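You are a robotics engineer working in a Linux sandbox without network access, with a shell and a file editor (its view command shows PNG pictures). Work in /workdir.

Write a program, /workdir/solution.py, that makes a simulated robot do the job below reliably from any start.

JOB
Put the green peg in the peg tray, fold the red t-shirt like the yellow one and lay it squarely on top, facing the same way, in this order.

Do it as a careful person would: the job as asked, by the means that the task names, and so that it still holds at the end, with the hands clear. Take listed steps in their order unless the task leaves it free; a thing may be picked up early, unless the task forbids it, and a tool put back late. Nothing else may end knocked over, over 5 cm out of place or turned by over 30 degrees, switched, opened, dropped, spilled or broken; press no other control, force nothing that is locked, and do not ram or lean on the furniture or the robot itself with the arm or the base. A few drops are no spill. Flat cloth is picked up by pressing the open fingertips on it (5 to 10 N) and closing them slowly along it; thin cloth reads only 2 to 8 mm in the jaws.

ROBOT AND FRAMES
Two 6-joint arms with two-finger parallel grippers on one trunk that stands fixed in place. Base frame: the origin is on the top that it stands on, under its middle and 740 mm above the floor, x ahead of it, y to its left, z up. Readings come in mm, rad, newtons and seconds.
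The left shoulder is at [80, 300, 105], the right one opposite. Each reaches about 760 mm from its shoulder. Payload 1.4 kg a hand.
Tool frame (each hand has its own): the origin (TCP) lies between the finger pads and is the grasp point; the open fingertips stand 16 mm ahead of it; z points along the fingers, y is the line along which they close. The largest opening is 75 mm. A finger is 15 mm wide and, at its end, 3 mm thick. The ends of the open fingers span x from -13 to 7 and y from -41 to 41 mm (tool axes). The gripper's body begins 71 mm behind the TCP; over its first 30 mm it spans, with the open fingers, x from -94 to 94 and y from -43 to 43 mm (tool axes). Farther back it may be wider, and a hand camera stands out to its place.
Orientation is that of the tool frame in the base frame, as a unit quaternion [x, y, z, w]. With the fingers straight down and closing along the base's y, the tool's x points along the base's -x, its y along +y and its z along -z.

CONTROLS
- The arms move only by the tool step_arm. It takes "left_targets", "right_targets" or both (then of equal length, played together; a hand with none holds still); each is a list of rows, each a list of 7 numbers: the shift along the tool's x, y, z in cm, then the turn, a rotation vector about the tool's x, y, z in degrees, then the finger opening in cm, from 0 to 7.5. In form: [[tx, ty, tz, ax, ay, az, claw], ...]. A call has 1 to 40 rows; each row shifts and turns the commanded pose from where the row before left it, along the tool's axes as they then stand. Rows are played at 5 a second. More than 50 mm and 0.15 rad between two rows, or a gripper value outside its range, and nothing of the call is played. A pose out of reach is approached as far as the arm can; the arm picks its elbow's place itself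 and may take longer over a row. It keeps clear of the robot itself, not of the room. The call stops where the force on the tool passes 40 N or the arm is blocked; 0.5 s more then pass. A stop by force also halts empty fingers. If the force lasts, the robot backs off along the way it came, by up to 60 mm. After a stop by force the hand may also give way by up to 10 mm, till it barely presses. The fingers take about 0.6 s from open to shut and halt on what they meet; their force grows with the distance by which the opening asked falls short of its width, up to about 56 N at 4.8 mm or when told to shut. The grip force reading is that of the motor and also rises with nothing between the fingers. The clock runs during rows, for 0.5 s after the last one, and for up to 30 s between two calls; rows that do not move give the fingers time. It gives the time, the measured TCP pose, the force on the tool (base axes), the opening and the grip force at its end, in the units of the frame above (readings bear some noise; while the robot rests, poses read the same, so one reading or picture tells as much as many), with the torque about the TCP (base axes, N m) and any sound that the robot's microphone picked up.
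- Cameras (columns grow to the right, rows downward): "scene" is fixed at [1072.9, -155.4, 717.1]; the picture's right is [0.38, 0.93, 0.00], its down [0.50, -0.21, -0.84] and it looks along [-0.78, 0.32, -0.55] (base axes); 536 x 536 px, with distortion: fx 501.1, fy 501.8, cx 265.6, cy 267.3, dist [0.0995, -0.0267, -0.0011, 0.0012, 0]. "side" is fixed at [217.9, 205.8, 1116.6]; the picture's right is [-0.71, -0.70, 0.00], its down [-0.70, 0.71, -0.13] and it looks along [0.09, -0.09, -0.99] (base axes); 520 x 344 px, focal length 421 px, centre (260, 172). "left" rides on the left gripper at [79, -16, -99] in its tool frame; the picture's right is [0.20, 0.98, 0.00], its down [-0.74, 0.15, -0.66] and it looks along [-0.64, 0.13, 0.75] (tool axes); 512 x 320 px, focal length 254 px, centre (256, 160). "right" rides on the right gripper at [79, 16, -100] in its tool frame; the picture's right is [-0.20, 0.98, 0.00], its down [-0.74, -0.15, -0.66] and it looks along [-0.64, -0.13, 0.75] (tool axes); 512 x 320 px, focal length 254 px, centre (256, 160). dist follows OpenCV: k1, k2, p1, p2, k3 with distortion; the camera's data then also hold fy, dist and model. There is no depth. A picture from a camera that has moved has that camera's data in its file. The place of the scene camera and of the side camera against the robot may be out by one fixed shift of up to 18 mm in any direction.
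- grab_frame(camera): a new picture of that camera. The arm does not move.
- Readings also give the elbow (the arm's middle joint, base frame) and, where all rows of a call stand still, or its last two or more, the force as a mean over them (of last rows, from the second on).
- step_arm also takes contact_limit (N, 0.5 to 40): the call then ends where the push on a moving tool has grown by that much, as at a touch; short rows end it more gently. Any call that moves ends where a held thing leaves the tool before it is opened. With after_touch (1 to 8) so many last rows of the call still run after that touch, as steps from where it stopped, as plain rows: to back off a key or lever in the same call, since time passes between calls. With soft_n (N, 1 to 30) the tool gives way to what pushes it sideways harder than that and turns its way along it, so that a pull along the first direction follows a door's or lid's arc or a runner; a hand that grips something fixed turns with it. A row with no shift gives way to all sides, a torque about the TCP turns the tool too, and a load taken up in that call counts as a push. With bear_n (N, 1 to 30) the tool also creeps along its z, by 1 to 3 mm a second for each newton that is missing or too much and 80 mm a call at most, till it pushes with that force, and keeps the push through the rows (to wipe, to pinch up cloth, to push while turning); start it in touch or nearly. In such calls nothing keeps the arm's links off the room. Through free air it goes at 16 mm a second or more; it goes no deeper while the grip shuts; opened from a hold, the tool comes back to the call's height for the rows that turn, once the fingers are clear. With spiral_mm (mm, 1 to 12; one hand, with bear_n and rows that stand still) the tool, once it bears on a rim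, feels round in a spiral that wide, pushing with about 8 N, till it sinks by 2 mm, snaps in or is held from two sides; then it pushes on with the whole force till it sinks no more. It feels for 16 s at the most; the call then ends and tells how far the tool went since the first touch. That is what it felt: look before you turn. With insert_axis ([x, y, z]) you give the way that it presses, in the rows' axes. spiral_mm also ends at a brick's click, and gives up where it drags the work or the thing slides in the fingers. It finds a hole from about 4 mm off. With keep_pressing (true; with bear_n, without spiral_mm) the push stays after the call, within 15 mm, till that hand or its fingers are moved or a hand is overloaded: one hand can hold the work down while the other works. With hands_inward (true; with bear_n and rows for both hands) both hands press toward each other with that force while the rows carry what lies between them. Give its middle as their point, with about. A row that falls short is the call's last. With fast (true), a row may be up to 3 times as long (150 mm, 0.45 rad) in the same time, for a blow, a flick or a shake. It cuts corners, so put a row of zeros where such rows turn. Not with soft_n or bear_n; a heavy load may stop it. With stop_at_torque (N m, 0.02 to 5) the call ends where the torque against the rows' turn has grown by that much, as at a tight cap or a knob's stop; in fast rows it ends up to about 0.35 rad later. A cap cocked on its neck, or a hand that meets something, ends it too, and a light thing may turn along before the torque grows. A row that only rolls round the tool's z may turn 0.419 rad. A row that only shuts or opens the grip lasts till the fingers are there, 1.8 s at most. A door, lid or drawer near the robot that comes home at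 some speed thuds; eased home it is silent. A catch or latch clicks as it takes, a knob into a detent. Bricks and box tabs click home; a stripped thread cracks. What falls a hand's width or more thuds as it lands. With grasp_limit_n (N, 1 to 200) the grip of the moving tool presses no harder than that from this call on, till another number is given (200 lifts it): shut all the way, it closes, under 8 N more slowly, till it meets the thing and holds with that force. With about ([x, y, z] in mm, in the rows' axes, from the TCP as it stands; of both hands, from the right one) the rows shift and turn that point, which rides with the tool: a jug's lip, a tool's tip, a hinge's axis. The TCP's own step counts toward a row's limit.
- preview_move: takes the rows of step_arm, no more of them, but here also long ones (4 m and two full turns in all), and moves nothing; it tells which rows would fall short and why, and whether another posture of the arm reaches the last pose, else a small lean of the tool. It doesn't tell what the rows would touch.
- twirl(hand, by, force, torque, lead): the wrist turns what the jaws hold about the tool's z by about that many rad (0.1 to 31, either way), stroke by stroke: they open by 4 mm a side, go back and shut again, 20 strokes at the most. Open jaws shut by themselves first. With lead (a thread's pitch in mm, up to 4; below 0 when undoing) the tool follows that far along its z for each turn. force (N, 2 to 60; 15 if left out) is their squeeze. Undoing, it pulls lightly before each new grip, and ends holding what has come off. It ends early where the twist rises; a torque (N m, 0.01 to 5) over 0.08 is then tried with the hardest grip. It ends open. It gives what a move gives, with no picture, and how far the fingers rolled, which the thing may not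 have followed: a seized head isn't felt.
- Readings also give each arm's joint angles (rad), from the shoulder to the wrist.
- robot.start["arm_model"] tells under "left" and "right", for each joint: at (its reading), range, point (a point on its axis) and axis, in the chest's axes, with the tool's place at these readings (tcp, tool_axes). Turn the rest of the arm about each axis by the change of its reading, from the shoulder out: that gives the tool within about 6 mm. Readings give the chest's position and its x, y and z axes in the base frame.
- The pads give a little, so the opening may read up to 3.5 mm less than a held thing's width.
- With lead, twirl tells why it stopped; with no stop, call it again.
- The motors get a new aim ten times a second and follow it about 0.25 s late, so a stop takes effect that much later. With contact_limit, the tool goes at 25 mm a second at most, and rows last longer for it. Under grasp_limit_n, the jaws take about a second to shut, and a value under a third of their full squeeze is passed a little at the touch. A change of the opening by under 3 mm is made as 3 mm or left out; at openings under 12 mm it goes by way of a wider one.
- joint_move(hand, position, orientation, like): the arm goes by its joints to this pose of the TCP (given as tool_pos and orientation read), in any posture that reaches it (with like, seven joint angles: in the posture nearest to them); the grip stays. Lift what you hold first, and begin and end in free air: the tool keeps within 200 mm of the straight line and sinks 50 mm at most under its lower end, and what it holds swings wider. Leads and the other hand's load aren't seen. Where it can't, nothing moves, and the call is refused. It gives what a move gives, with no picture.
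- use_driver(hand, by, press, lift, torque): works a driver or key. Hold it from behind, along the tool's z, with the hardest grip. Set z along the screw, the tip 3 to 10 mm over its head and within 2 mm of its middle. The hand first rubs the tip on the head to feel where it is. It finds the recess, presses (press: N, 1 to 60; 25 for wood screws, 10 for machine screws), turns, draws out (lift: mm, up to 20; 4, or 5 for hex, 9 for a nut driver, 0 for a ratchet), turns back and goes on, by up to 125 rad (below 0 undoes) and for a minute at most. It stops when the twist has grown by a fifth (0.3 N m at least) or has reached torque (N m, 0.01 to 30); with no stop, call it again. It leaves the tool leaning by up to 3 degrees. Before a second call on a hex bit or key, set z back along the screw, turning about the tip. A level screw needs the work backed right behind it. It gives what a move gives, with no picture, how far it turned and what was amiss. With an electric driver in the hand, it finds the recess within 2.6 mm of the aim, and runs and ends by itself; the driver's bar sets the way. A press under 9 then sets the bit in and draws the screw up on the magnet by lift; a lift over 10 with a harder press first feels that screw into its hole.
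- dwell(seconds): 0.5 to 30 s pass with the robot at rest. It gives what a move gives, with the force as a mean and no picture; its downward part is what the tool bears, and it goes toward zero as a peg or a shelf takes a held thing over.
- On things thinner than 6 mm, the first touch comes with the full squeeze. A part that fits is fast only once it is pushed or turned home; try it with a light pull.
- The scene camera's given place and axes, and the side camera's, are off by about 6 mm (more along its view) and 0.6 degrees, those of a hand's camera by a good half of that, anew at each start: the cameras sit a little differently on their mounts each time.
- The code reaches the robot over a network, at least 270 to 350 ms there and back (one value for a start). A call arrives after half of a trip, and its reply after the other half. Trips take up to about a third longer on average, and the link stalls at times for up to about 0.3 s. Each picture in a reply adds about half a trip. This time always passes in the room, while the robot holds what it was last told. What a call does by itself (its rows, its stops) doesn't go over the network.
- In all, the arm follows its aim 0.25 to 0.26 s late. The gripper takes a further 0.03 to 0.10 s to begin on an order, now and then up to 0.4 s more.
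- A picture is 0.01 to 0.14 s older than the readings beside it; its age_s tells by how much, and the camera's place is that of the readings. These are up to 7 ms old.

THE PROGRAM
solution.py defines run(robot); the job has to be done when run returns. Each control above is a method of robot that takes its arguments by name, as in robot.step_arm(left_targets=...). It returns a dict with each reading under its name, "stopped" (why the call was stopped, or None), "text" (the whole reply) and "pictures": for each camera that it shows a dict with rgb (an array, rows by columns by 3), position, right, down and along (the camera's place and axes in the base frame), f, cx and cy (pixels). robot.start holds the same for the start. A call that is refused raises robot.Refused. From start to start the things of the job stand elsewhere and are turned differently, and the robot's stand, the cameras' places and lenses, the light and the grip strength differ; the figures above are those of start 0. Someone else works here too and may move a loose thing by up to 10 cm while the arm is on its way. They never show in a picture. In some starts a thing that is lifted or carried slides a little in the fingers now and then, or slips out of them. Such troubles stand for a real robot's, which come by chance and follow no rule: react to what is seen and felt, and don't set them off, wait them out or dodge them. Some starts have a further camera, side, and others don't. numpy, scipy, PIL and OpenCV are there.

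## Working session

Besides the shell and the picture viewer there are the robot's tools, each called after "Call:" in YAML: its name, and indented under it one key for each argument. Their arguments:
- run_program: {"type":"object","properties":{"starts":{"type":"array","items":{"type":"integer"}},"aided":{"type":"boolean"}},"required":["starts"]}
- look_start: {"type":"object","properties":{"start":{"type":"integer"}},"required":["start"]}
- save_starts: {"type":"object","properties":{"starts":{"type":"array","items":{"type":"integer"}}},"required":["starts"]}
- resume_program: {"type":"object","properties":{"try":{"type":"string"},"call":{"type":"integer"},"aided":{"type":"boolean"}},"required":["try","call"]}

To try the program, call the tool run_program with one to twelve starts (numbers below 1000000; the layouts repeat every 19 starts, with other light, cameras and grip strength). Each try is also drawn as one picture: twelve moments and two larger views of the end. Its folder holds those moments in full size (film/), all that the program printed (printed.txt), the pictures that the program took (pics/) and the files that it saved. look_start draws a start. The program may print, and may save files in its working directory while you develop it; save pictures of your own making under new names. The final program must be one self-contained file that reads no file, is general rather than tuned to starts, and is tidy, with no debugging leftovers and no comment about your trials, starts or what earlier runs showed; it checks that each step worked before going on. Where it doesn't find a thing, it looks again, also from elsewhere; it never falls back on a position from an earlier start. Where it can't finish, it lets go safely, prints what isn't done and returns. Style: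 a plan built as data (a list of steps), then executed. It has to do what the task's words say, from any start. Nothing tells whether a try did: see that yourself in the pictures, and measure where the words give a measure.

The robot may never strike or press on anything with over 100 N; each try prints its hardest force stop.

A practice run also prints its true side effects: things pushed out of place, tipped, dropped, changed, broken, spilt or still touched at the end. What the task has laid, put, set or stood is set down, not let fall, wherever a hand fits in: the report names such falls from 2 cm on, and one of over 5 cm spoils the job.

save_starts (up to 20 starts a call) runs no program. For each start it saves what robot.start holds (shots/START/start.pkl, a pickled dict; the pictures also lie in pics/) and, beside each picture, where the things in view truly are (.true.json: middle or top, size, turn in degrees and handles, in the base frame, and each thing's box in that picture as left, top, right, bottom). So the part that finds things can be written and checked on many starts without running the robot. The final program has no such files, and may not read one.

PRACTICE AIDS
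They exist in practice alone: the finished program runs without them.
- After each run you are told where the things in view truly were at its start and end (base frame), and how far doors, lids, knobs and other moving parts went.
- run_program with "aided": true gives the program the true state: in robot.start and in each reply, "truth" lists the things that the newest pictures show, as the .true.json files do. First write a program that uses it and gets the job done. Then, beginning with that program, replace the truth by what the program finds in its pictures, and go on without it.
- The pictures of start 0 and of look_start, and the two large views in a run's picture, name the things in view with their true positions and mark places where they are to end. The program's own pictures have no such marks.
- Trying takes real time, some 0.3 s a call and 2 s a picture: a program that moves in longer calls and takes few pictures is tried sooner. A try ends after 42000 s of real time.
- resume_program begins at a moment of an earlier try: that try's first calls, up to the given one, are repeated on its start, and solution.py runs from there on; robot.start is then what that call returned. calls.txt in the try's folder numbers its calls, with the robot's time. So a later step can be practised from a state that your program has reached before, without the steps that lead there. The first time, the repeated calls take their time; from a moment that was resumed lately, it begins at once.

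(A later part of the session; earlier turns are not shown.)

View /workdir/dev/o1.png

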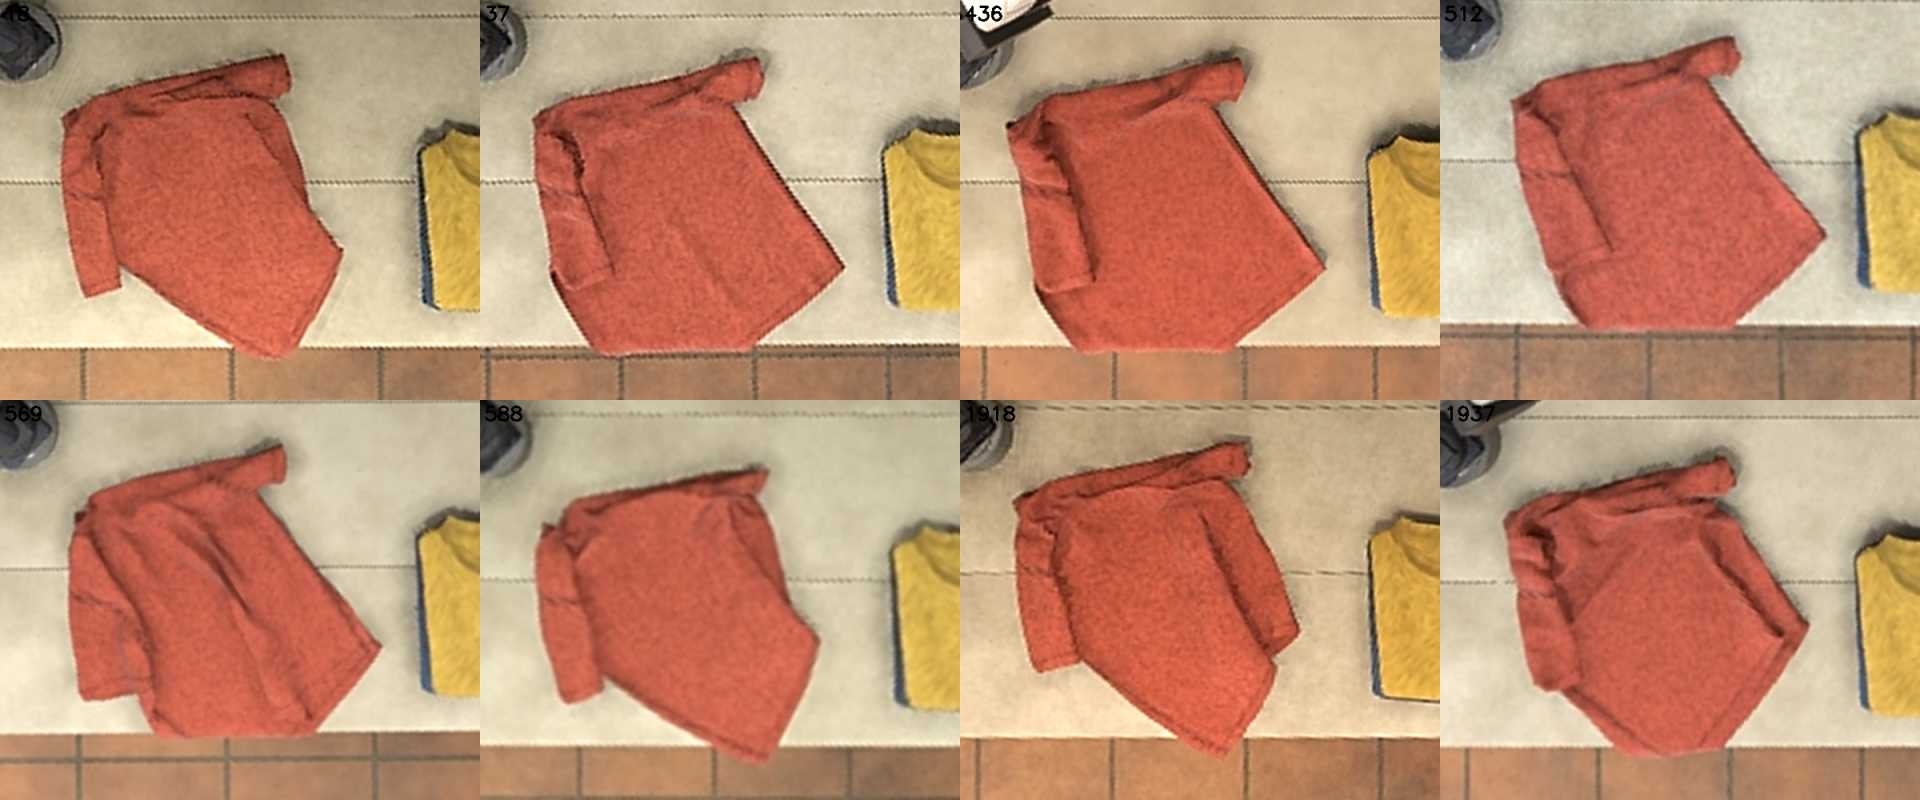

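```bash
cd /workdir; cp dev/solution_057.py solution.py; cat src/5_job.py
```

```text
# ----------------------------------------------------------------------------------- the job

PEG_SIZE, TRAY_SIZE, PILE_SIZE = (100.0, 18.0), (150.0, 85.0), (216.0, 176.0)
PEG_TOP, TRAY_FLOOR, TRAY_TOP, PILE_TOP, PACKET_TOP = 16.0, 5.0, 30.0, 42.0, 64.0
HALF_LENGTH, SIDE_FOLD, SIDE_SPAN, PILE_PRESS = 219.0, 90.0, 133.0, 14.0
FOLDED = np.array([[-108, -88], [92, -88], [108, -48], [100, 0], [108, 48], [92, 88], [-108, 88]], float)

# How the spread t-shirt lies: its outline, the direction from hem to collar, the nearer neck point, and its length.
Lie = namedtuple("Lie", "outline up neck length")

# How the halved t-shirt lies: a point on its fold, the directions toward the collar and along the fold, away from
# the table's edge, and the middle of the collar.
Half = namedtuple("Half", "fold up side neck")


def pair(middle, angle, span):
    return {"left": middle + toward(angle) * span / 2, "right": middle - toward(angle) * span / 2}


def stages(start, end, step):
    return np.linspace(start, end, math.ceil(length(end - start) / step) + 1)


def lifting(pinches, top, turn):
    """Stations from the pinches up to the places top, rising first."""
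    stations = []
    for part, rise in ((0.0, 0.2), (0.1, 0.45), (0.3, 0.75), (0.6, 0.97)):
        start = {hand: pinch.point for hand, pinch in pinches.items()}
        lines = [places["left"] - places["right"] for places in (start, top)]
        middle = sum((1 - part) * start[hand] + part * top[hand] for hand in HANDS) / 2
        span = length(lines[0] * FLAT) + (length(lines[1] * FLAT) - length(lines[0] * FLAT)) * part
        places = pair(middle * FLAT, bearing(lines[0]) + turn * (part + rise) / 2, span)
        stations.append(Station({hand: places[hand] + rise * top[hand][2] * UP for hand in HANDS}, turn * (part + rise) / 2))
    return stations


class Job(Bench):
    """The steps of the job, each with the check that tells from the overview whether it is done."""

    def __init__(self, robot):
        super().__init__(robot)
        self.tray = self.pile = self.home = self.middle = None
        self.goes, self.spreads, self.pile_moved, self.laid = 0, 0, False, False

    # The peg

    def green_at_tray(self):
        """The green cells in and on the tray, from its middle and in its axes."""
        green = (GRID[self.map(["green"], TRAY_FLOOR + PEG_TOP) > 0] - self.tray.centre) @ turned(self.tray.angle)
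        green = green[(np.abs(green[:, :2]) < np.divide(self.tray.size, 2) + (20, 0)).all(1)]
        return green if len(green) * CELL ** 2 > 500 else green[:0]

    def peg_in_tray(self):
        """Whether the peg lies in the tray with both ends clear of the rim, going by the end farther from the camera."""
        self.tray = self.find_box(TRAY_COLOURS, (0, TRAY_TOP), TRAY_SIZE)
        self.find_pile()
        beyond = self.green_at_tray()[:, 0] * np.sign((self.tray.centre - self.views[0].position) @ toward(self.tray.angle))
        return len(beyond) > 0 and abs(np.percentile(beyond, 99.8) - PEG_SIZE[0] / 2) < 17

    def hold_on(self, peg):
        """Where to take the peg: as near its middle as the robot's own body allows, with more to spare at each go."""
        places = peg.centre - 8 * UP + np.outer(np.arange(-36, 37, 3), toward(peg.angle))
        return max(places, key=lambda place: min(14 * self.goes, leeway(place)) - 0.2 * length(place - peg.centre))

    def take_peg(self):
        """Take the peg from the table or off the tray's rim.

        Returns the hand's miss there, and how far the peg's middle lies toward the camera's side of the hand.
        """
        arms, (rise, opening) = self.arms, (10, 32) if len(self.green_at_tray()) else (0, 52)
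        peg = seen = self.find_box(["green"], (rise + 6, rise + PEG_TOP - 4), PEG_SIZE)
        posture, pinches = self.stance({"left": Pinch(self.hold_on(peg), left_of(toward(peg.angle)))})
        arms.travel(arms.shifted(posture, 62 * UP + 14 * left_of(pinches["left"].closing)), 70)
        for glance in range(3):
            last, seen = seen, self.find_again(self.grab("left"), ["green"], seen)
            if glance and length(seen.centre - last.centre) < 9:
                break
            closing = left_of(toward(seen.angle))
            closing *= np.sign(closing @ pinches["left"].closing)
            posture = arms.through(posture, [{"left": gripping(self.hold_on(seen), closing)}])[0][0]
            self.settle(posture, opening)
        arms.move([Leg([arms.shifted(posture, 6 * UP)], opening, 14), Leg([posture], opening, 8), Leg([posture], 0)],
                  grasp_limit_n=25)
        if not 11 < arms.opening("left") < PEG_SIZE[1] + 1:
            raise Setback("the fingers do not hold just the peg")
        self.taken = posture
        return np.clip((seen.centre - peg.centre) * FLAT, -25, 25), (seen.centre - self.hold_on(seen)) @ left_of(closing)

    def put_peg(self):
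        """Look into the tray with the peg in hand, and set it down beside the peg that lies there."""
        arms, (miss, slid) = self.arms, self.take_peg()
        tray = self.tray._replace(centre=self.tray.centre + miss / 2)
        posture, pinches = self.stance({"left": Pinch(tray.centre * FLAT + 10 * UP, left_of(toward(tray.angle)))})
        closing = pinches["left"].closing
        arms.travel(arms.shifted(posture, 95 * UP + 42 * left_of(closing) - 76 * closing), 0)
        if arms.opening("left") < 11:
            raise Setback("the peg slipped from the fingers")
        view = self.grab("left")
        tray = self.find_again(view, TRAY_COLOURS[:2], tray)
        closing = left_of(toward(tray.angle)) * np.sign(left_of(toward(tray.angle)) @ closing)
        other = GRID[(view.map(["blue"], 18) > 0) & (np.linalg.norm(GRID - tray.centre * FLAT, axis=2) < 70)]
        aside = -10 * np.sign((other.mean(0) - tray.centre) @ closing) if len(other) > 30 else 0
        tip = arms.pose("left")[0]
        ahead = (GRID[view.map(["green"], tip[2] + 3) > 0] - tip) @ left_of(closing)
        if abs(slid) < 12 and len(ahead) > 20:
            slid = np.clip(np.percentile(ahead, 99.5) - PEG_SIZE[0] / 2, -30, 30)
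        place = tray.centre * FLAT + aside * closing - slid * left_of(closing) + 10 * UP
        posture = arms.through(posture, [{"left": gripping(place, closing)}])[0][0]
        arms.move([Leg([arms.shifted(posture, 60 * UP)], 0, 25)])
        self.settle(arms.shifted(posture, 8 * UP), 0)
        arms.move([Leg([arms.shifted(posture, 6 * UP)], 0, 14), Leg([posture], 0, 8), Leg([posture], 27),
                   Leg([arms.shifted(posture, 50 * UP)], 27, 20)], grasp_limit_n=200)
        self.offset, self.taken = self.offset + np.clip(0.6 * miss + 0.4 * (tray.centre - self.tray.centre), -25, 25), None

    # The pile

    def find_folded(self, colour, height):
        """The folded t-shirt of that colour, with its angle toward the collar, or None."""
        field = self.map([colour], height)
        field[GRID[..., 1] > -20] = np.minimum(field[GRID[..., 1] > -20], 0)
        outlines = blobs(field, 6000)
        if not outlines or (field > 0).sum() * CELL ** 2 < 12000:
            return None
        centre, angle = outlines[0].mean(0), math.pi / 2
        for step, reach in ((4, 70), (1, 8)):
            centre, angle, _ = fit_shape(field, FOLDED, centre, angle + np.radians(step * np.arange(-7, 8)), reach, 200)
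        return Box(centre * FLAT + height * UP, angle, PILE_SIZE)

    def find_pile(self):
        seen = self.laid and self.find_folded("red", PACKET_TOP) or self.find_folded("yellow", PILE_TOP - 3)
        if not seen:
            raise Unseen("the pile is not in view")
        if not self.laid or length((seen.centre - self.pile.centre) * FLAT) > 35:
            self.pile = seen
        self.arms.boxes = [box for box in (self.tray, self.pile) if box]
        if not self.pile_moved:
            self.home = self.pile

    def room(self):
        """How far along the table is free up to the pile."""
        return (self.pile.centre + corners_of(self.pile.size) @ turned(self.pile.angle)[:, :2].T)[:, 0].min() - 5

    def lag(self, centre, way, views):
        """How far the lowest t-shirt stays behind the one on it, which lies at centre and goes that way."""
        lags = [0.0]
        for view in views:
            local = (GRID[view.map(["blue"], PILE_TOP / 2) > 0] - centre) @ turned(bearing(-way))
            shown = (np.abs(local[:, :2] - (110, 0)) < (110, 70)).all(1).sum() * CELL ** 2 / 140
            ray = centre - 88 * way - view.position
            lags.append((shown + PILE_TOP / 2 * (ray @ way) / ray[2]) * (shown > 3))
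        return max(lags)

    def draw_pile(self, goal, angle):
        """Slide the pile to goal under the closed left fingertips, and turn it to angle on the way.

        The pile swings into line behind the fingertips.  It goes in short stages, as its t-shirts grip each other
        anew at each pause, and no farther once the lowest one is seen to stay behind.
        """
        arms, way, self.pile_moved = self.arms, unit((goal - self.pile.centre) * FLAT), True
        lag, turn = self.lag(self.pile.centre, way, self.views), np.clip(angle - self.pile.angle, -0.25, 0.25)
        top = PILE_TOP * UP - 11 * INWARD - lag * way * (lag > 15)
        places = stages(self.pile.centre * FLAT + top + 42 * turned(-turn) @ way, goal * FLAT + top + 69 * way, 33)
        posture, spots = self.stance({"left": Pinch(places[0], left_of(unit((places.mean(0) - FOOT["left"]) * FLAT)))})
        postures = arms.through(posture, [{"left": gripping(place, turned(part) @ spots["left"].closing)}
                                          for place, part in zip(places, np.linspace(0, turn, len(places)))])[0]
        self.touch(posture, 0, PILE_PRESS)
        for posture in postures[1:]:
            ahead, eased = pressing(posture, PILE_PRESS), pressing(arms.shifted(posture, -14 * way), PILE_PRESS)
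            arms.move([Leg([ahead], 0, 14), Leg([ahead], 0, rows=2), Leg([eased], 0, 14)])
            centre = arms.pose("left")[0] - top * FLAT - 42 * way
            if self.lag(centre, way, [self.grab(camera) for camera in self.fixed]) > lag + 15:
                break
        posture = arms.shifted(arms.posture(["left"]), 25 * UP)
        arms.move([Leg([posture], 0, 14), Leg([arms.raised(posture, 130)], 0)])

    def push_pile(self):
        """Push the pile home by the middle of its lowest t-shirt, with the open left fingertips brushing the table.

        The camera's side of the hand leads, as only that side is steep enough to pass under the t-shirts above.
        """
        arms, pile, miss = self.arms, self.pile, self.misses["left"] * FLAT
        way = toward(np.clip(bearing(self.home.centre - pile.centre), -0.25, 0.25))
        closing, pointing, arms.boxes = -left_of(way), 0.22 * way - UP, arms.boxes[:-1]
        start = pile.centre * FLAT + 94 * left_of(toward(pile.angle)) - 42 * way + miss
        posture = {"left": arms.solve_afresh("left", gripping(start, closing, pointing))}
        self.touch(posture, 72, 4)
        level = aim = arms.pose("left")[0][2] + 1
        for index, middle in enumerate(stages(start + 102 * way, self.home.centre * FLAT + miss, 42)):
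            facing = left_of(pose_of("left", posture["left"])[1][:, 1])
            posture = arms.through(posture, [{"left": gripping(middle - 102 * facing + aim * UP, closing, pointing)}])[0][0]
            arms.move([Leg([posture], 72, 14)])
            aim = np.clip(aim - np.clip(0.9 * (arms.pose("left")[0][2] - level), -2, 8) * (index > 0), level - 16, level + 2)
        posture = arms.shifted(arms.posture(["left"]), 4 * UP - 30 * way)
        arms.move([Leg([posture], 72, 14), Leg([arms.raised(posture, 130)], 72)])
        self.pile = self.home

    def has_room(self):
        self.find_pile()
        return self.room() > 470

    def make_room(self):
        self.draw_pile(self.pile.centre + (530 - self.room()) * ALONG, self.pile.angle)

    def near_place(self):
        """Where both hands reach the pile, next to the t-shirt."""
        return at(np.clip(np.percentile(self.cloth()[:, 0], 97) + 112, 395, 430), self.edge + 160)

    def pile_is_near(self):
        self.find_pile()
        return (np.abs(self.pile.centre - self.near_place())[:2] < (24, 30)).all()

    def fetch_pile(self):
        self.draw_pile(self.near_place(), math.radians(88))

    def pile_is_home(self):
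        self.find_pile()
        if length((self.home.centre - self.pile.centre) * FLAT) > 42:
            return False
        if max(self.lag(self.pile.centre, way, self.views) for way in (ALONG, -ALONG)) > 40:
            raise Stuck("its lowest t-shirt sticks out")
        return True

    def return_pile(self):
        if not self.laid:
            self.draw_pile(self.home.centre, self.home.angle)
        elif (self.home.centre - self.pile.centre) @ ALONG > 30:
            self.push_pile()
        else:
            raise Stuck("it stands to one side of its place")

    # The t-shirt

    def heap_is_open(self):
        return cv2.contourArea(np.float32(self.cloth()[:, :2])) > 68000

    def open_heap(self):
        """Lift the heap by its far ends, let it hang past the table's edge and draw it back over that edge."""
        outline, edge = self.cloth(2, 20), self.edge
        gaps = np.linalg.norm(outline[::2, None] - outline[::2], axis=2)
        ends = sorted(outline[::2][list(np.unravel_index(gaps.argmax(), gaps.shape))], key=lambda end: end @ at(1, 1))
        ends = [farthest(outline, end - other) for end, other in (ends, ends[::-1])]
        line = unit(ends[1] - ends[0])
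        pinches = {"right": Pinch(ends[0] + 14 * line + UP, line, 55, 10 * line),
                   "left": Pinch(ends[1] - 18 * line + UP, left_of(line), 55, -10 * line)}
        span, middle, last = gaps.max() + 25, np.clip(self.room() - 280, 200, 230), min(edge + 305, -50)
        way = [(edge - 75, 315, 0), (edge - 75, 185, 0), (edge - 20, 75, 0), (edge + 80, 38, 0), (edge + 180, 36, 0.04),
               (last - 37, 30, 0.14), (last, 10, 0.2)]
        stations = [Station(pair(at(middle, inward, up), angle, span - 2 * index), angle - bearing(line))
                    for index, (inward, up, angle) in enumerate(way)]
        route = [Leg(lifting(pinches, stations[0].places, -bearing(line)) + stations, 0)]
        self.take(pinches, route, 14)
        self.lead(route)
        self.release(stations[-1], 50)

    def lie(self):
        outline = self.cloth()
        corner = farthest(outline, at(-1, -0.8))
        seam, along_seam = line_through(stretch(outline, corner, -40, -190))
        hem, along_hem = line_through(stretch(outline, corner, 40, 190))
        up = unit(along_seam - left_of(along_hem))
        neck = farthest(outline[np.abs((outline - seam) @ left_of(up) - 105) < 45], up - 0.25 * left_of(up))
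        return Lie(outline, up, neck, abs((neck - hem) @ left_of(along_hem)))

    def lies_spread(self):
        return self.spreads > 0 and self.lie().length > (372 if self.spreads < 3 else 335)

    def spread(self):
        """Hang the t-shirt from a hem corner and the sleeve on its side, and draw it face up over the table's edge."""
        outline, edge = self.cloth(), self.edge
        sleeve = farthest(outline[outline[:, 0] > outline[:, 0].mean()], at(0.5, 1))
        hem = farthest(outline, at(-1, 0.9)) if self.spreads else farthest(outline[outline[:, 1] < edge + 180], at(1, -0.35))
        line = unit(sleeve - hem)
        if hem[1] < edge + 10:
            hem = hem + line * (edge + 10 - hem[1]) / line[1]
        inside = left_of(line) * np.sign(left_of(line) @ (outline.mean(0) - hem))
        pinches = {"right": Pinch(hem + 20 * inside + 28 * line + 3 * UP, line, 46, 8 * inside, sweep=23 * line),
                   "left": Pinch(sleeve + 20 * inward_at(outline, sleeve) + 2 * UP, left_of(line), 46,
                                 8 * inward_at(outline, sleeve))}
        span = max(length(pinches["right"].point + 23 * line - pinches["left"].point) - 5, 290)
        rise, last, start = 50, min(edge + 305, -45), np.clip(self.room() - 420, 100, 130)
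        way = [(edge - 70, 310, 0, rise), (edge - 70, 180, 0, rise), (edge - 25, 70, 0.45 * rise, 0.8 * rise),
               (edge + 70, 38, 0.85 * rise, 0.45 * rise), (edge + 190, 36, rise, 15), (last - 35, 30, rise, 5), (last, 10, rise, 0)]
        stations = []
        for inward, up, ahead, above in way:
            ahead = min(ahead, 0.5 * (start + span - 245) - 72 - inward)
            along = math.sqrt(span ** 2 - ahead ** 2 - above ** 2)
            stations.append(Station({"right": at(start, inward, up), "left": at(start + along, inward + ahead, up + above)},
                                    math.atan2(ahead, along) - bearing(line)))
        route = [Leg(lifting(pinches, stations[0].places, -bearing(line)) + stations, 0)]
        self.take(pinches, route)
        self.spreads += 1
        self.lead(route)
        self.release(stations[-1], 46)

    def lies_halved(self):
        return self.middle is not None and 190 < np.ptp(np.percentile(self.cloth(8)[:, 0], (2, 98))) < 285

    def fold_in_half(self):
        """Lift the t-shirt by the line across its middle and lay it down with the hem half underneath."""
        if self.middle is not None and not self.lies_spread():
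            raise Stuck("the t-shirt lies neither spread nor halved")
        (outline, up, neck, _), edge = self.lie(), self.edge
        across, middle = left_of(up), neck - HALF_LENGTH * up
        right, left = (crossing(outline, middle, side * across) - 22 * side * across for side in (-1, 1))
        right += across * max(0, edge + 26 - right[1])
        beside = (neck - right) @ across
        left = right + across * min(np.clip(beside - 164 - edge, 185, 265), length(left - right))
        pinches = {"left": Pinch(left + 3 * UP, up, 42, least=2.9),
                   "right": Pinch(right + 3 * UP, up, 42, 8 * across, 2.9)}
        span, start = length(left - right) + 12, (left + right) / 2
        inmost = np.clip(edge + 80 + length(left - right) - beside, -108, -80)
        end = at(max(103, 172 + 0.75 * inmost), inmost - span / 2)
        top = end + 260 * ALONG
        lift = [Station(pair((1 - part) * start + part * top + height * UP, bearing(across) - part * bearing(up), span),
                        -part * bearing(up), hinge=across)
                for part, height in ((0, 50), (0.05, 120), (0.3, 200), (0.7, 255), (1, 252))]
        way = [(228, 222, 0.24), (185, 190, 0.48), (135, 152, 0.6), (75, 100, 0.6), (28, 45, 0.6), (0, 20, 0.6)]
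        laying = [Station(pair(end + ahead * ALONG + height * UP, math.pi / 2, span), -bearing(up), -UP + lean * ALONG, across)
                  for ahead, height, lean in way]
        self.take(pinches, [Leg(lift + laying, 0)])
        self.middle = end + 100 * ALONG + ((neck - start) @ across + 48) * INWARD
        self.lead([Leg(lift, 0, 40)])
        self.lead([Leg(laying, 0, 32)])
        self.release(laying[-1], 30, -26 * ALONG)

    def misses_at_pile(self, ending):
        """Touch the pile in the attitude of the ending posture, and see from its edges how far each hand misses there."""
        arms, pile, misses = self.arms, self.pile, {}
        middle = sum(pose_of(hand, joints)[0] for hand, joints in ending.items()) / 2
        self.touch(arms.shifted(ending, pile.centre * FLAT - 45 * left_of(toward(pile.angle)) + PILE_TOP * UP - middle), 0, 5)
        for hand in HANDS:
            tip = arms.pose(hand)[0]
            rise = np.clip(tip[2] - PILE_TOP, -25, 25)
            seen = self.map(["yellow"], PILE_TOP + rise - 7, [self.grab(hand)])
            misses[hand] = self.displacement(seen, "yellow", pile.centre[2], tip, np.zeros(3)) + (rise + 3) * UP
        arms.park()
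        return misses

    def lies_on_pile(self):
        """Whether the t-shirt's edges lie at the pile's, and its collar, if it can be made out, in the middle."""
        if not self.laid:
            return False
        local, up = (self.cloth(PACKET_TOP) - self.pile.centre) @ turned(self.pile.angle), toward(self.pile.angle)
        ends = np.percentile(local[:, :2], (4, 96), axis=0) * [[-1], [1]]
        aside, clarity = self.views[0].collar(self.pile.centre * FLAT + (ends[1, 0] - 5) * up + PACKET_TOP * UP, up, 60)
        return np.abs(ends - np.divide(self.pile.size, 2)).max() < 25 and (length(aside) < 30 or clarity < 0.2)

    def half(self):
        outline = self.cloth(8)
        fold, side = line_through(stretch(outline, crossing(outline, self.middle, -ALONG), -100, 60))
        up = -left_of(side)
        tip = farthest(outline[np.abs((outline - self.middle) @ side + 48) < 28], up - 0.25 * side)
        neck = self.middle + ((tip - self.middle) @ up - 8) * up + 8 * UP
        aside, clarity = self.views[0].collar(neck, up, 36)
        return Half(fold, up, side, neck + aside * (clarity > 0.2))

    def side_pinches(self, half):
        """The two pinches on the line along which the nearer side is folded."""
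        fold, up, side, neck = half
        foot = fold + side * ((neck - fold) @ side - SIDE_FOLD) + 22 * up
        foot += side * np.clip(self.edge + 30 - min(foot[1], foot[1] + SIDE_SPAN * up[1]), 0, 14)
        return {"right": Pinch(foot + 4 * UP, side, 50, 8 * up, 3.2, pointing=0.45 * up - UP),
                "left": Pinch(foot + SIDE_SPAN * up + 4 * UP, -side, 50, -15 * up, 4.3, pointing=-0.3 * up - UP)}

    def way_to_pile(self, half, start):
        """The stations that lift the t-shirt from start, draw its far side onto the pile, and lay its middle back."""
        fold, up, side, neck = half
        heading, taut = self.pile.angle - 0.04, SIDE_SPAN + 8
        collar, across, turn = toward(heading), left_of(toward(heading)), heading - bearing(up)
        centre = self.pile.centre * FLAT + PILE_TOP * UP + collar * (21 + (taut - (neck - fold) @ up) / 2)

        def station(beyond, height, lead=0.0):
            places = pair(centre + beyond * across + height * UP + 21 * lead * collar, heading, taut)
            places["right"] += 8 * lead * (across + UP)
            return Station(places, turn, hinge=up)

        far = np.clip(self.pile.centre[0] - 500, -95, -65)
        inward = [station(*one) for one in ((far, 330), (far / 2, 290), (25, 225, 0.5), (85, 212, 1), (124, 186, 1), (137, 164, 1))]
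        outward = [station(*one) for one in ((86, 159, 1), (22, 103, 0.7), (4, 54, 0.3), (-42, 42), (-65, 24))]
        top = sum(inward[0].places.values()) / 2
        lift = [Station(pair((1 - part) * start + part * top * FLAT + back * side + rise * top[2] * UP,
                             bearing(up) + swing * turn, SIDE_SPAN + 4), swing * turn, hinge=up)
                for part, back, rise, swing in ((0, 5, 0.15, 0), (0, 25, 0.4, 0), (0.1, 60, 0.7, 0.05), (0.4, 50, 0.95, 0.35),
                                                (0.7, 25, 1, 0.7))]
        return lift, inward, outward, across

    def lay_on_pile(self):
        """Lift the halved t-shirt by one side fold, and lay it on the pile with both its sides underneath."""
        if self.laid or not self.lies_halved():
            raise Stuck("the t-shirt lies neither halved on the table nor squarely on the pile")
        half = self.half()
        posture, self.pinches = self.stance(self.side_pinches(half), ways=(1,))
        lift, inward, outward, across = self.way_to_pile(half, sum(pinch.point for pinch in self.pinches.values()) / 2 * FLAT)
        goals = [{hand: goal_at(one, hand, pinch, 0) for hand, pinch in self.pinches.items()} for one in lift + inward + outward]
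        there = self.misses_at_pile(self.arms.through(posture, goals)[0][-1])

        view = self.line_up(posture, 6, {"left": 50 * half.side + 18 * half.up + 22 * UP})["left"]
        aside, clarity = view.collar(half.neck + self.misses["left"], half.up, 30)
        if clarity > 0.25:
            self.misses = {"left": self.misses["left"] + aside, "right": self.misses["right"] + aside / 2}
        self.pinch(posture)
        self.lead([Leg(lift[:3], 0, 40)])
        self.misses = there
        self.lead([Leg(lift[3:] + inward[:1], 0, 40)])
        self.lead([Leg(inward[1:], 0, 30)])
        self.lead([Leg(outward, 0, 28)])
        self.laid = True
        self.release(outward[-1], 32, -26 * across)


# ---------------------------------------------------------------------------------- the plan

# A step: what it achieves, how, how to tell that it is done, and the earlier step without which it is left out.
Step = namedtuple("Step", "words act done needs", defaults=(None,))
TRIES = 5

PLAN = [
    Step("put the green peg in the tray", Job.put_peg, Job.peg_in_tray),
    Step("make room for the red t-shirt", Job.make_room, Job.has_room),
    Step("open the heap", Job.open_heap, Job.heap_is_open, Job.make_room),
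    Step("spread the t-shirt face up", Job.spread, Job.lies_spread, Job.open_heap),
    Step("fold it in half", Job.fold_in_half, Job.lies_halved, Job.spread),
    Step("bring the pile within reach of both hands", Job.fetch_pile, Job.pile_is_near, Job.fold_in_half),
    Step("fold its sides and lay it squarely on the pile", Job.lay_on_pile, Job.lies_on_pile, Job.fetch_pile),
    Step("put the pile back in its place", Job.return_pile, Job.pile_is_home),
]


def work_at(job, step):
    """Work at a step until it is seen to be done.  Returns what stood in its way, or None."""
    trouble, fresh = None, bool(job.views)
    for job.goes in range(TRIES + 1):
        try:
            if trouble:
                job.let_go()
            if trouble or not fresh:
                job.look(isinstance(trouble, Unseen))
            trouble, fresh = None, False
            if step.done(job):
                return None
            if job.goes < TRIES:
                step.act(job)
        except Stuck as reason:
            return reason
        except (Setback, ValueError, IndexError, cv2.error) as error:
            trouble = error
    return trouble or "it did not come out right"


def execute(job):
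    undone = {}
    for step in PLAN:
        trouble = "an earlier step failed" if step.needs in undone else work_at(job, step)
        if trouble:
            undone[step.act] = "Not done: %s (%s)." % (step.words, trouble)
    print("\n".join(undone.values()) or "Done.")
```

```bash
cd /workdir; cat src/4_work.py; cat src/dbg.py; cat dev/r52.py
```

```text
# ------------------------------------------------------------------------- looking and taking

HOVER, PRESS, LEFT_END = 42.0, 5.0, -170.0
LOOKOUTS = (-0.6, -1.4, -2.0)

# Where the fingers go down: their middle, the line along which they close, their opening, the step to a fuller hold,
# the least thickness that counts as one, how far the hand moves while they close, so that one finger can stay where
# it is, the way they should point, and the tool axes found for it.
Pinch = namedtuple("Pinch", "point closing opening deeper least sweep pointing axes",
                   defaults=(0, np.zeros(3), 1.8, np.zeros(3), -UP, None))

# A place for each hand, with the turn since the pinch and the way the fingers point.  With a hinge, the hand may
# only swing about that line of the cloth.
Station = namedtuple("Station", "places turn pointing hinge", defaults=(0.0, -UP, None))


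def attitude(closing, pointing):
    tilt = np.cross(-UP, unit(pointing))
    upright = np.column_stack([left_of(closing), closing, -UP])
    return Rotation.from_rotvec(unit(tilt) * math.asin(min(1.0, length(tilt)))).as_matrix() @ upright


def goal_at(station, hand, pinch, miss):
    turn = turned(station.turn)
    wishes = list(zip(np.eye(3), attitude(turn @ pinch.closing, station.pointing).T, (1, 1, 1.5)))
    if station.hinge is not None:
        wishes.append((station.hinge @ pinch.axes, turn @ station.hinge, 3))
    return Goal(station.places[hand] + miss, wishes)


class Bench:
    """The robot at its table: looks at it, and takes hold of things where the hand cameras see them.

    The overview is the picture of a fixed camera.  A hand's miss is what has to be added to a place in the overview
    for that hand to get there.
    """

    def __init__(self, robot):
        self.robot, self.arms = robot, Arms(robot)
        self.whites = {camera: View(camera, picture, self.arms).white
                       for camera, picture in robot.start["pictures"].items()}
        self.fixed = [camera for camera in ("side", "scene") if camera in self.whites]
        self.offset, self.views, self.edge, self.doubted = np.zeros(3), [], None, set()
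        self.misses = {hand: np.zeros(3) for hand in HANDS}
        self.pinches, self.deeper, self.posture, self.pending, self.taken = {}, {}, {}, [], None

    def grab(self, camera):
        picture = self.robot.grab_frame(camera=camera)["pictures"][camera]
        view = View(camera, picture, self.arms, self.whites[camera], self.offset * (camera == self.fixed[0]))
        self.whites[camera] = view.white
        return view

    def blindness(self, camera):
        """How much of the table's front part a fixed camera does not see, and a little more for a slanted view."""
        view = self.grab(camera)
        return 0.08 * view.axes[2, 2] - view.sample(0)[1][(np.abs(GRID - at(280, -205)) < (240, 145, 1)).all(2)].mean()

    def get_bearings(self):
        """Tell from the floor's lines how the wrists truly stand, and choose the fixed camera for the overview."""
        self.arms.travel(OVER_FLOOR, 75)
        for hand in HANDS:
            self.arms.true_up(hand, self.grab(hand).twist())
        self.arms.park()
        self.fixed = sorted(self.fixed, key=self.blindness)

    def look(self, all_round=False):
        """Take a new overview with the arms out of the way; all round, other pictures fill in what it does not show."""
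        arms, others = self.arms, []
        if not self.views:
            self.get_bearings()
        arms.park()
        for angle in LOOKOUTS if all_round else ():
            goal = gripping(FOOT["left"] + 270 * toward(angle) + 220 * UP, left_of(toward(angle)))
            arms.travel({"left": arms.solve_afresh("left", goal)}, 0)
            others.append(self.grab("left"))
        arms.park()
        self.views = [self.grab(camera) for camera in self.fixed[:1 + all_round]] + others
        self.edge = self.views[0].front_edge()

    def map(self, colours, height, views=None):
        """The map from the first of the views that sees each cell; without views, of what lies on the table."""
        field = np.zeros(GRID_SHAPE, np.float32)
        for view in views or self.views:
            field = np.where(field == 0, view.map(colours, height), field)
        return np.where(GRID[..., 1] < self.edge - (35 if views else 0), np.float32(0 if views else -1), field)

    def footprint(self, colours, heights, views=None, gaps=1):
        """What the maps of all the heights show alike, with gaps of so many cells closed.

        That leaves out the flanks of a thing seen at a slant.
        """
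        maps = np.array([self.map(colours, height, views) for height in heights])
        closed = ndimage.grey_closing(maps, (1, gaps, gaps))
        return np.where(closed > 0, closed, maps).min(0)

    def find_box(self, colours, heights, size):
        """The thing of these colours that has about this length and width."""
        for views in [self.views] + [[view] for view in self.views[1:]]:
            field = self.footprint(colours, heights, views, 7) * (GRID[..., :2] > (LEFT_END, self.edge)).all(2)
            for outline in blobs(field, 0.3 * size[0] * size[1]):
                box = box_round(outline, max(heights))
                if np.allclose(box.size, size, 0.12, 13):
                    angles = box.angle + np.radians(np.arange(-6, 7, 1.5))
                    return Box(*fit_shape(field, corners_of(size), box.centre, angles, 16)[:2], size)
        raise Unseen("nothing %s of the right size is in view" % colours[0])

    def find_again(self, view, colours, box, slack=25.0):
        """The box as a hand camera sees it from close by."""
        centre, angle, score = fit_shape(self.map(colours, box.centre[2], [view]), corners_of(box.size), box.centre,
                                         box.angle + np.radians(np.arange(-12, 13, 2)), 50, slack)
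        if score < 0.45:
            raise Unseen("the %s thing is not where it was" % colours[0])
        return Box(centre, angle, box.size)

    def cloth(self, *heights):
        outlines = blobs(self.footprint(["red"], heights or [3]), 8000)
        if not outlines:
            raise Unseen("the red t-shirt is not in view")
        return outlines[0]

    def displacement(self, seen, colour, height, point, known):
        """How far from its place in the overview a hand camera's map shows the colour around point.

        If the two do not match, the overview is taken anew; if they still do not, the known displacement stands.
        """
        half, reach, known = 70, 22, CELL * np.round(known * FLAT / CELL)
        spread = cv2.getGaussianKernel(2 * half + 1, 50 / CELL)
        shift, score = peak(agreement(window(self.map([colour], height, self.views[:1]), point, half + reach),
                                      window(seen, point + known, half) * (spread @ spread.T)), 18.0)
        if score < 0.6 and colour not in self.doubted:
            self.doubted.add(colour)
            raise Setback("the %s t-shirt is not where it was" % colour)
        return known - shift * (score >= 0.6)

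    def miss(self, hand, view, point, height):
        """The hand's miss at a point on the cloth.  A slanted view counts for little along its line of sight."""
        known, ray = self.misses[hand] * FLAT, point - view.position
        change = self.displacement(self.map(["red"], height, [view]), "red", height, point, known) - known
        doubt = 1 / (1 + (1.3 * ray[2] / length(ray * FLAT)) ** 4)
        return known + change - doubt * (change @ unit(ray * FLAT)) * unit(ray * FLAT)

    def stance(self, pinches, route=(), ways=(1, -1)):
        """The posture for the pinches, and the pinches with the hands the way round that also suits the route."""
        arms, options, best = self.arms, [], None
        for hand, pinch in pinches.items():
            goals = [gripping(pinch.point, way * pinch.closing, pinch.pointing) for way in ways]
            options.append([(hand, goal, arms.solve_afresh(hand, goal)) for goal in goals])
        stations = [station for leg in route for station in leg.postures][1::2]
        for choice in itertools.product(*options):
            goals = {hand: goal for hand, goal, _ in choice}
            posture = arms.through({hand: joints for hand, _, joints in choice}, [goals])[0][0]
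            (posture,), cost = arms.through(posture, [goals])
            chosen = {hand: pinch._replace(closing=goals[hand].wishes[0][1], axes=pose_of(hand, posture[hand])[1])
                      for hand, pinch in pinches.items()}
            cost = 3 * cost + 0.1 * sum(joints[5] ** 2 for joints in posture.values())
            if stations and (best is None or cost < best[0]):
                cost += 2 * arms.through(posture, [{hand: goal_at(one, hand, pinch, 0) for hand, pinch in chosen.items()}
                                                   for one in stations])[1]
            if best is None or cost < best[0]:
                best = cost, posture, chosen
        return best[1:]

    def line_up(self, posture, height, aside=None):
        """Hover over the pinches, or aside from them, and find each hand's miss there.  Returns the hands' views."""
        arms, opening = self.arms, max(pinch.opening for pinch in self.pinches.values())
        arms.travel(arms.shifted(posture, {hand: self.misses[hand] + HOVER * UP + (aside or {}).get(hand, 0)
                                           for hand in posture}), opening)
        views = {hand: self.grab(hand) for hand in posture}
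        self.misses.update({hand: self.miss(hand, view, self.pinches[hand].point, height) for hand, view in views.items()})
        return views

    def settle(self, posture, opening):
        """Bring the fingertips to just over the posture, correcting for where the joints come to rest."""
        arms = self.arms
        for height in (30, 20):
            arms.move([Leg([arms.shifted(posture, height * UP)], opening, 12)], learn=True)
            if all(length((arms.pose(hand)[0] - pose_of(hand, joints)[0]) * FLAT) < 3 for hand, joints in posture.items()):
                break

    def touch(self, posture, opening, force):
        """Set the fingertips down on the posture's places, bearing with force."""
        arms = self.arms
        arms.travel(arms.shifted(posture, 45 * UP), opening)
        arms.move([Leg([arms.shifted(posture, 20 * UP)], None, 13), Leg([posture], None, 7),
                   Leg([pressing(posture, force)], None, 9)])

    def pinch(self, posture):
        """Press the open fingertips on the cloth and close them along it.  A slight hold is undone and taken deeper."""
        arms, opening = self.arms, max(pinch.opening for pinch in self.pinches.values())
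        self.deeper, self.doubted = {hand: np.zeros(3) for hand in posture}, set()
        for goes_left in (2, 1, 0):
            spot = arms.shifted(posture, {hand: self.misses[hand] + self.deeper[hand] for hand in posture})
            closed = arms.shifted(spot, {hand: pinch.sweep for hand, pinch in self.pinches.items()})
            self.settle(spot, opening)
            arms.move([Leg([arms.shifted(spot, 8 * UP)], opening, 14), Leg([spot], opening, 9),
                       Leg([pressing(spot, PRESS)], opening, 16), Leg([pressing(arms.shifted(closed, -5 * UP), PRESS)], 0, rows=4)])
            slight = [hand for hand, pinch in self.pinches.items() if arms.opening(hand) < pinch.least]
            if not slight or not goes_left:
                break
            arms.move([Leg([pressing(spot, PRESS)], opening, rows=4), Leg([arms.shifted(spot, 18 * UP)], opening, 16)])
            self.deeper.update({hand: self.deeper[hand] + self.pinches[hand].deeper for hand in slight})
        if min(map(arms.opening, self.pinches)) < HOLDING:
            raise Setback("the fingers caught no cloth")
        self.posture, self.taken = closed, arms.shifted(closed, 15 * UP)
        self.pending = [Leg([arms.shifted(closed, 10 * UP)], 0)]

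    def take(self, pinches, route, height=3.0):
        """Pinch the cloth so that it can be led along the route."""
        posture, self.pinches = self.stance(pinches, route)
        self.line_up(posture, height)
        self.pinch(posture)

    def lead(self, route):
        """Take the hands along the route's stations."""
        legs, self.pending = self.pending, []
        for leg in route:
            stations = [{hand: goal_at(station, hand, pinch, self.misses[hand] + turned(station.turn) @ self.deeper[hand])
                         for hand, pinch in self.pinches.items()} for station in leg.postures]
            legs.append(leg._replace(postures=self.arms.through(self.posture, stations)[0]))
            self.posture = legs[-1].postures[-1]
        self.arms.move(legs, most=WATCHED_ROWS)
        if route[-1].opening == 0 and min(map(self.arms.opening, self.pinches)) < HOLDING:
            raise Setback("the cloth slipped from the fingers")

    def release(self, last, opening, brush=np.zeros(3)):
        """Open the fingers at the last station, moving along brush, draw them back lengthwise and lift them away."""
        middle, self.taken = sum(last.places.values()) / len(last.places), None
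        fingers = {hand: pose_of(hand, joints)[1][:, 2] for hand, joints in self.posture.items()}

        def moved(shift, back=0, apart=0):
            return last._replace(places={hand: place + shift - back * fingers[hand]
                                         + unit(place - middle) * max(0, apart - length(place - middle))
                                         for hand, place in last.places.items()})

        try:
            self.lead([Leg([moved(0.4 * brush + UP)], opening, rows=2), Leg([moved(brush + 12 * UP)], opening, 25),
                       Leg([moved(brush + 14 * UP, 45), moved(brush + 55 * UP, 55, 120)], opening)])
        except Setback:
            self.let_go()

    def let_go(self):
        """Open the hands and lift them clear.  What they hold up in the air is first set down where it was taken."""
        arms, taken, self.taken = self.arms, self.taken, None
        tips = [arms.pose(hand)[0] for hand in taken or () if arms.opening(hand) > HOLDING]
        if any(tip[2] > 50 or tip[1] < self.edge + 30 for tip in tips):
            with contextlib.suppress(Setback):
                arms.travel(taken, None)
        posture = arms.at_work()
        if posture:
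            arms.move([Leg([arms.shifted(posture, 2 * UP)], 40, rows=3), Leg([arms.raised(posture)], 40, 30)],
                      learn=True, grasp_limit_n=200)


# ======================= development only =======================
import builtins, time, traceback, pickle
np.set_printoptions(precision=1, suppress=True, linewidth=200)
def log(*a):
    with open('log.txt', 'a') as f: builtins.print(*a, file=f)
PEGS=[(252,-82),(206,-194),(263,-172),(315,-24),(235,-58),(181,-95),(191,-144),(225,153),(117,15),(317,-69),(196,-209),(171,18),(165,81),(273,-64),(156,-32),(247,-120),(233,-151),(59,-107),(191,6)]
DBG = dict(tag='', t0=time.time(), truth={}, n=0)
def layout(robot):
    if 'truth' not in robot.start: return 0
    p = [t for t in robot.start['truth'] if t['name'] == 'green peg'][0]['centre']
    return int(np.argmin([math.hypot(p[0] - a, p[1] - b) for a, b in PEGS]))
def wrap(cls, name, after=None, before=None):
    inner = getattr(cls, name)
    def outer(self, *a, **k):
        if before: before(self, *a, **k)
        r = None
        try:
            r = inner(self, *a, **k); return r
        finally:
            if after: after(self, r, *a, **k)
    setattr(cls, name, outer)
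def after_play(s, r, paths, **k):
    r = s.reading; DBG['n'] += 1
    extra = [l[:200] for l in r['text'].split('\n') if l and not l.startswith(('left_', 'right_', 'chest', 'clock', 'left joints', 'right joints'))]
    log(f"[{r['clock']:.1f}s real {time.time()-DBG['t0']:.0f}] {DBG['tag']} rows {len(next(iter(paths.values())))}", (r['stopped'] or '')[:150], extra or '')
def after_move(s, r, legs, **k):
    for h, q in legs[-1].postures[-1].items():
        p, R = s.pose(h); p1, R1 = pose_of(h, q)
        log('    ', h, 'at', p, 'err', p - p1, 'jerr', np.degrees(joints_for(h, p, R) - q), 'tilt', round(math.degrees(math.acos(min(1, -R[2, 2])))), 'open', s.opening(h), 'F', np.array(s.reading[h + '_wrist_force']))
wrap(Arms, 'play', after_play); wrap(Arms, 'move', after_move)
def tt(p): return (TO_TABLE @ p).round().astype(int).tolist()
def grab(self, camera):
    shift = self.offset * (camera == self.fixed[0])
    r = self.robot.grab_frame(camera=camera); DBG['n'] += 1
    for t in r.get('truth', []):
        if 'centre' in t: DBG['truth'][t['name']] = t
    t = DBG['truth'].get('red t-shirt')
    if t and camera == self.fixed[0]:
        log('   truth', [tt(p) for p in t['own_corners']], 'neck', tt(t['neck']), 'open', t['lies_open'], 'top', t['top_z'])
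    with open('snaps.txt', 'a') as f: builtins.print(repr((DBG['tag'], (camera,), DBG['truth'])), file=f)
    with open('states.pkl', 'ab') as f: pickle.dump((DBG['tag'], camera, DBG['n'], {k: v for k, v in self.arms.reading.items() if k != 'pictures'}, shift, self.whites, self.edge, self.arms.offsets), f)
    view = View(camera, r['pictures'][camera], self.arms, self.whites[camera], shift); self.whites[camera] = view.white
    return view
Bench.grab = grab
wrap(Bench, 'miss', lambda s, r, hand, view, point, *a: log('   miss', hand, point, '->', r))
wrap(Bench, 'find_box', lambda s, r, c, *a: log('   box', c, r))
wrap(Bench, 'find_again', lambda s, r, v, c, box, *a: log('   again', c, r and (r.centre - box.centre, round(math.degrees(r.angle - box.angle)))))
wrap(Bench, 'look', lambda s, r, *a: s.grab('side') if s.fixed[0] == 'scene' else s.grab('scene') if DBG['tag'] in DBG.get('scene', ()) else None)
wrap(Arms, 'true_up', lambda s, r, hand, twist: log('   wrist', hand, np.degrees(s.offsets[hand][3:])))
wrap(Bench, 'blindness', lambda s, r, c: log('   blind', c, round(r, 3)))
wrap(Bench, 'pinch', lambda s, r, *a: log('   pinched', [s.arms.opening(h) for h in s.pinches], 'deeper', [round(length(d)) for d in s.deeper.values()]), lambda s, *a: log('   pinch', {h: (p.point, round(math.degrees(bearing(p.closing)))) for h, p in s.pinches.items()}, 'misses', s.misses))
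wrap(Job, 'find_pile', lambda s, r: s.pile and log('   pile', s.pile.centre, round(math.degrees(s.pile.angle)), 'true', [(tt(DBG['truth'][n]['centre']), DBG['truth'][n]['yaw'] + 45) for n in ('folded yellow t-shirt', 'folded blue t-shirt') if n in DBG['truth']]))
wrap(View, 'collar', lambda s, r, near, *a: log('   collar', near, '->', r))
wrap(Job, 'lie', lambda s, r: r and log('   lie', round(r.length), round(math.degrees(bearing(r.up))), r.neck))
wrap(Job, 'misses_at_pile', lambda s, r, *a: log('   there', r))
def before_release(s, *a):
    if DBG['tag'] == 'lay_on_pile':
        F = turned(s.pile.angle - math.pi / 2)
        log('   RELEASE', {h: ((s.arms.pose(h)[0] - s.misses[h] - s.pile.centre * FLAT) @ F).round().tolist() for h in HANDS}, [s.arms.opening(h) for h in HANDS])
wrap(Bench, 'release', None, before_release)
def logged(step):
    def guard(f, what):
        def inner(job):
            DBG['tag'] = step.act.__name__
            if what == 'act': log('==', DBG['tag'], 'call', DBG['n'])
            try: r = f(job)
            except Setback as e: log('   SETBACK', what, e); raise
            except Exception: log('   SETBACK', traceback.format_exc()); raise
            if what == 'done': log('   done?', DBG['tag'], r)
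            return r
        return inner
    return guard(step.act, 'act'), guard(step.done, 'done')
_new = {step.act: logged(step) for step in PLAN}
PLAN = [Step(s.words, *_new[s.act], s.needs and _new[s.needs][0]) for s in PLAN]
DBG['tag'] = 'put_peg'
def after_through(s, r, posture, stations, idle=None):
    if idle is not None: return
    for q, st in zip(r[0], stations):
        for h in q:
            e = length(pose_of(h, q[h])[0] - st[h].tip)
            if e > 2: log('   SHORT', DBG['tag'], h, st[h].tip, round(e))
    ws = [(q['left'], st['left'].wishes[3]) for q, st in zip(r[0], stations) if 'left' in st and len(st['left'].wishes) > 3]
    if ws: log('   hinge off/tilt', [(round(math.degrees(math.acos(min(1, pose_of('left', q)[1] @ w[0] @ w[1])))), round(math.degrees(math.acos(-pose_of('left', q)[1][2, 2])))) for q, w in ws])
def after_stance(s, r, pinches, *a, **k):
    for h, q in r[0].items():
        R = pose_of(h, q)[1]; tilt = math.degrees(math.acos(min(1, -R[2, 2]))); off = math.degrees(math.acos(min(1, R[:, 1] @ r[1][h].closing))); slant = math.degrees(math.asin(R[2, 1]))
        if tilt > 30 or off > 10 or abs(slant) > 2: log('   STANCE', DBG['tag'], h, pinches[h].point, 'tilt', round(tilt), 'off', round(off), 'slant', round(slant, 1))
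wrap(Arms, 'through', after_through); wrap(Bench, 'stance', after_stance)
def run(robot):
    job = Job(robot)
    def shot(s, r, paths, **k):
        if DBG['tag'] == 'open_heap' and job.taken:
            job.grab('scene'); t = DBG['truth']['red t-shirt']
            log('TRIAL', [(s.pose(h)[0].round().astype(int).tolist(), s.opening(h)) for h in HANDS], 'hem', [tt(p) for p in t['own_corners'][:2]], 'sleeves', [tt(p) for p in t['own_corners'][2:]], 'neck', tt(t['neck']))
    wrap(Arms, 'play', shot)
    del PLAN[3:]
    execute(job)
    t = DBG['truth']['red t-shirt']
    log('TRIAL end hem', [tt(p) for p in t['own_corners'][:2]], 'sleeves', [tt(p) for p in t['own_corners'][2:]], 'open', t['lies_open'], 'area', round(cv2.contourArea(np.float32(job.cloth()[:, :2]))))
```

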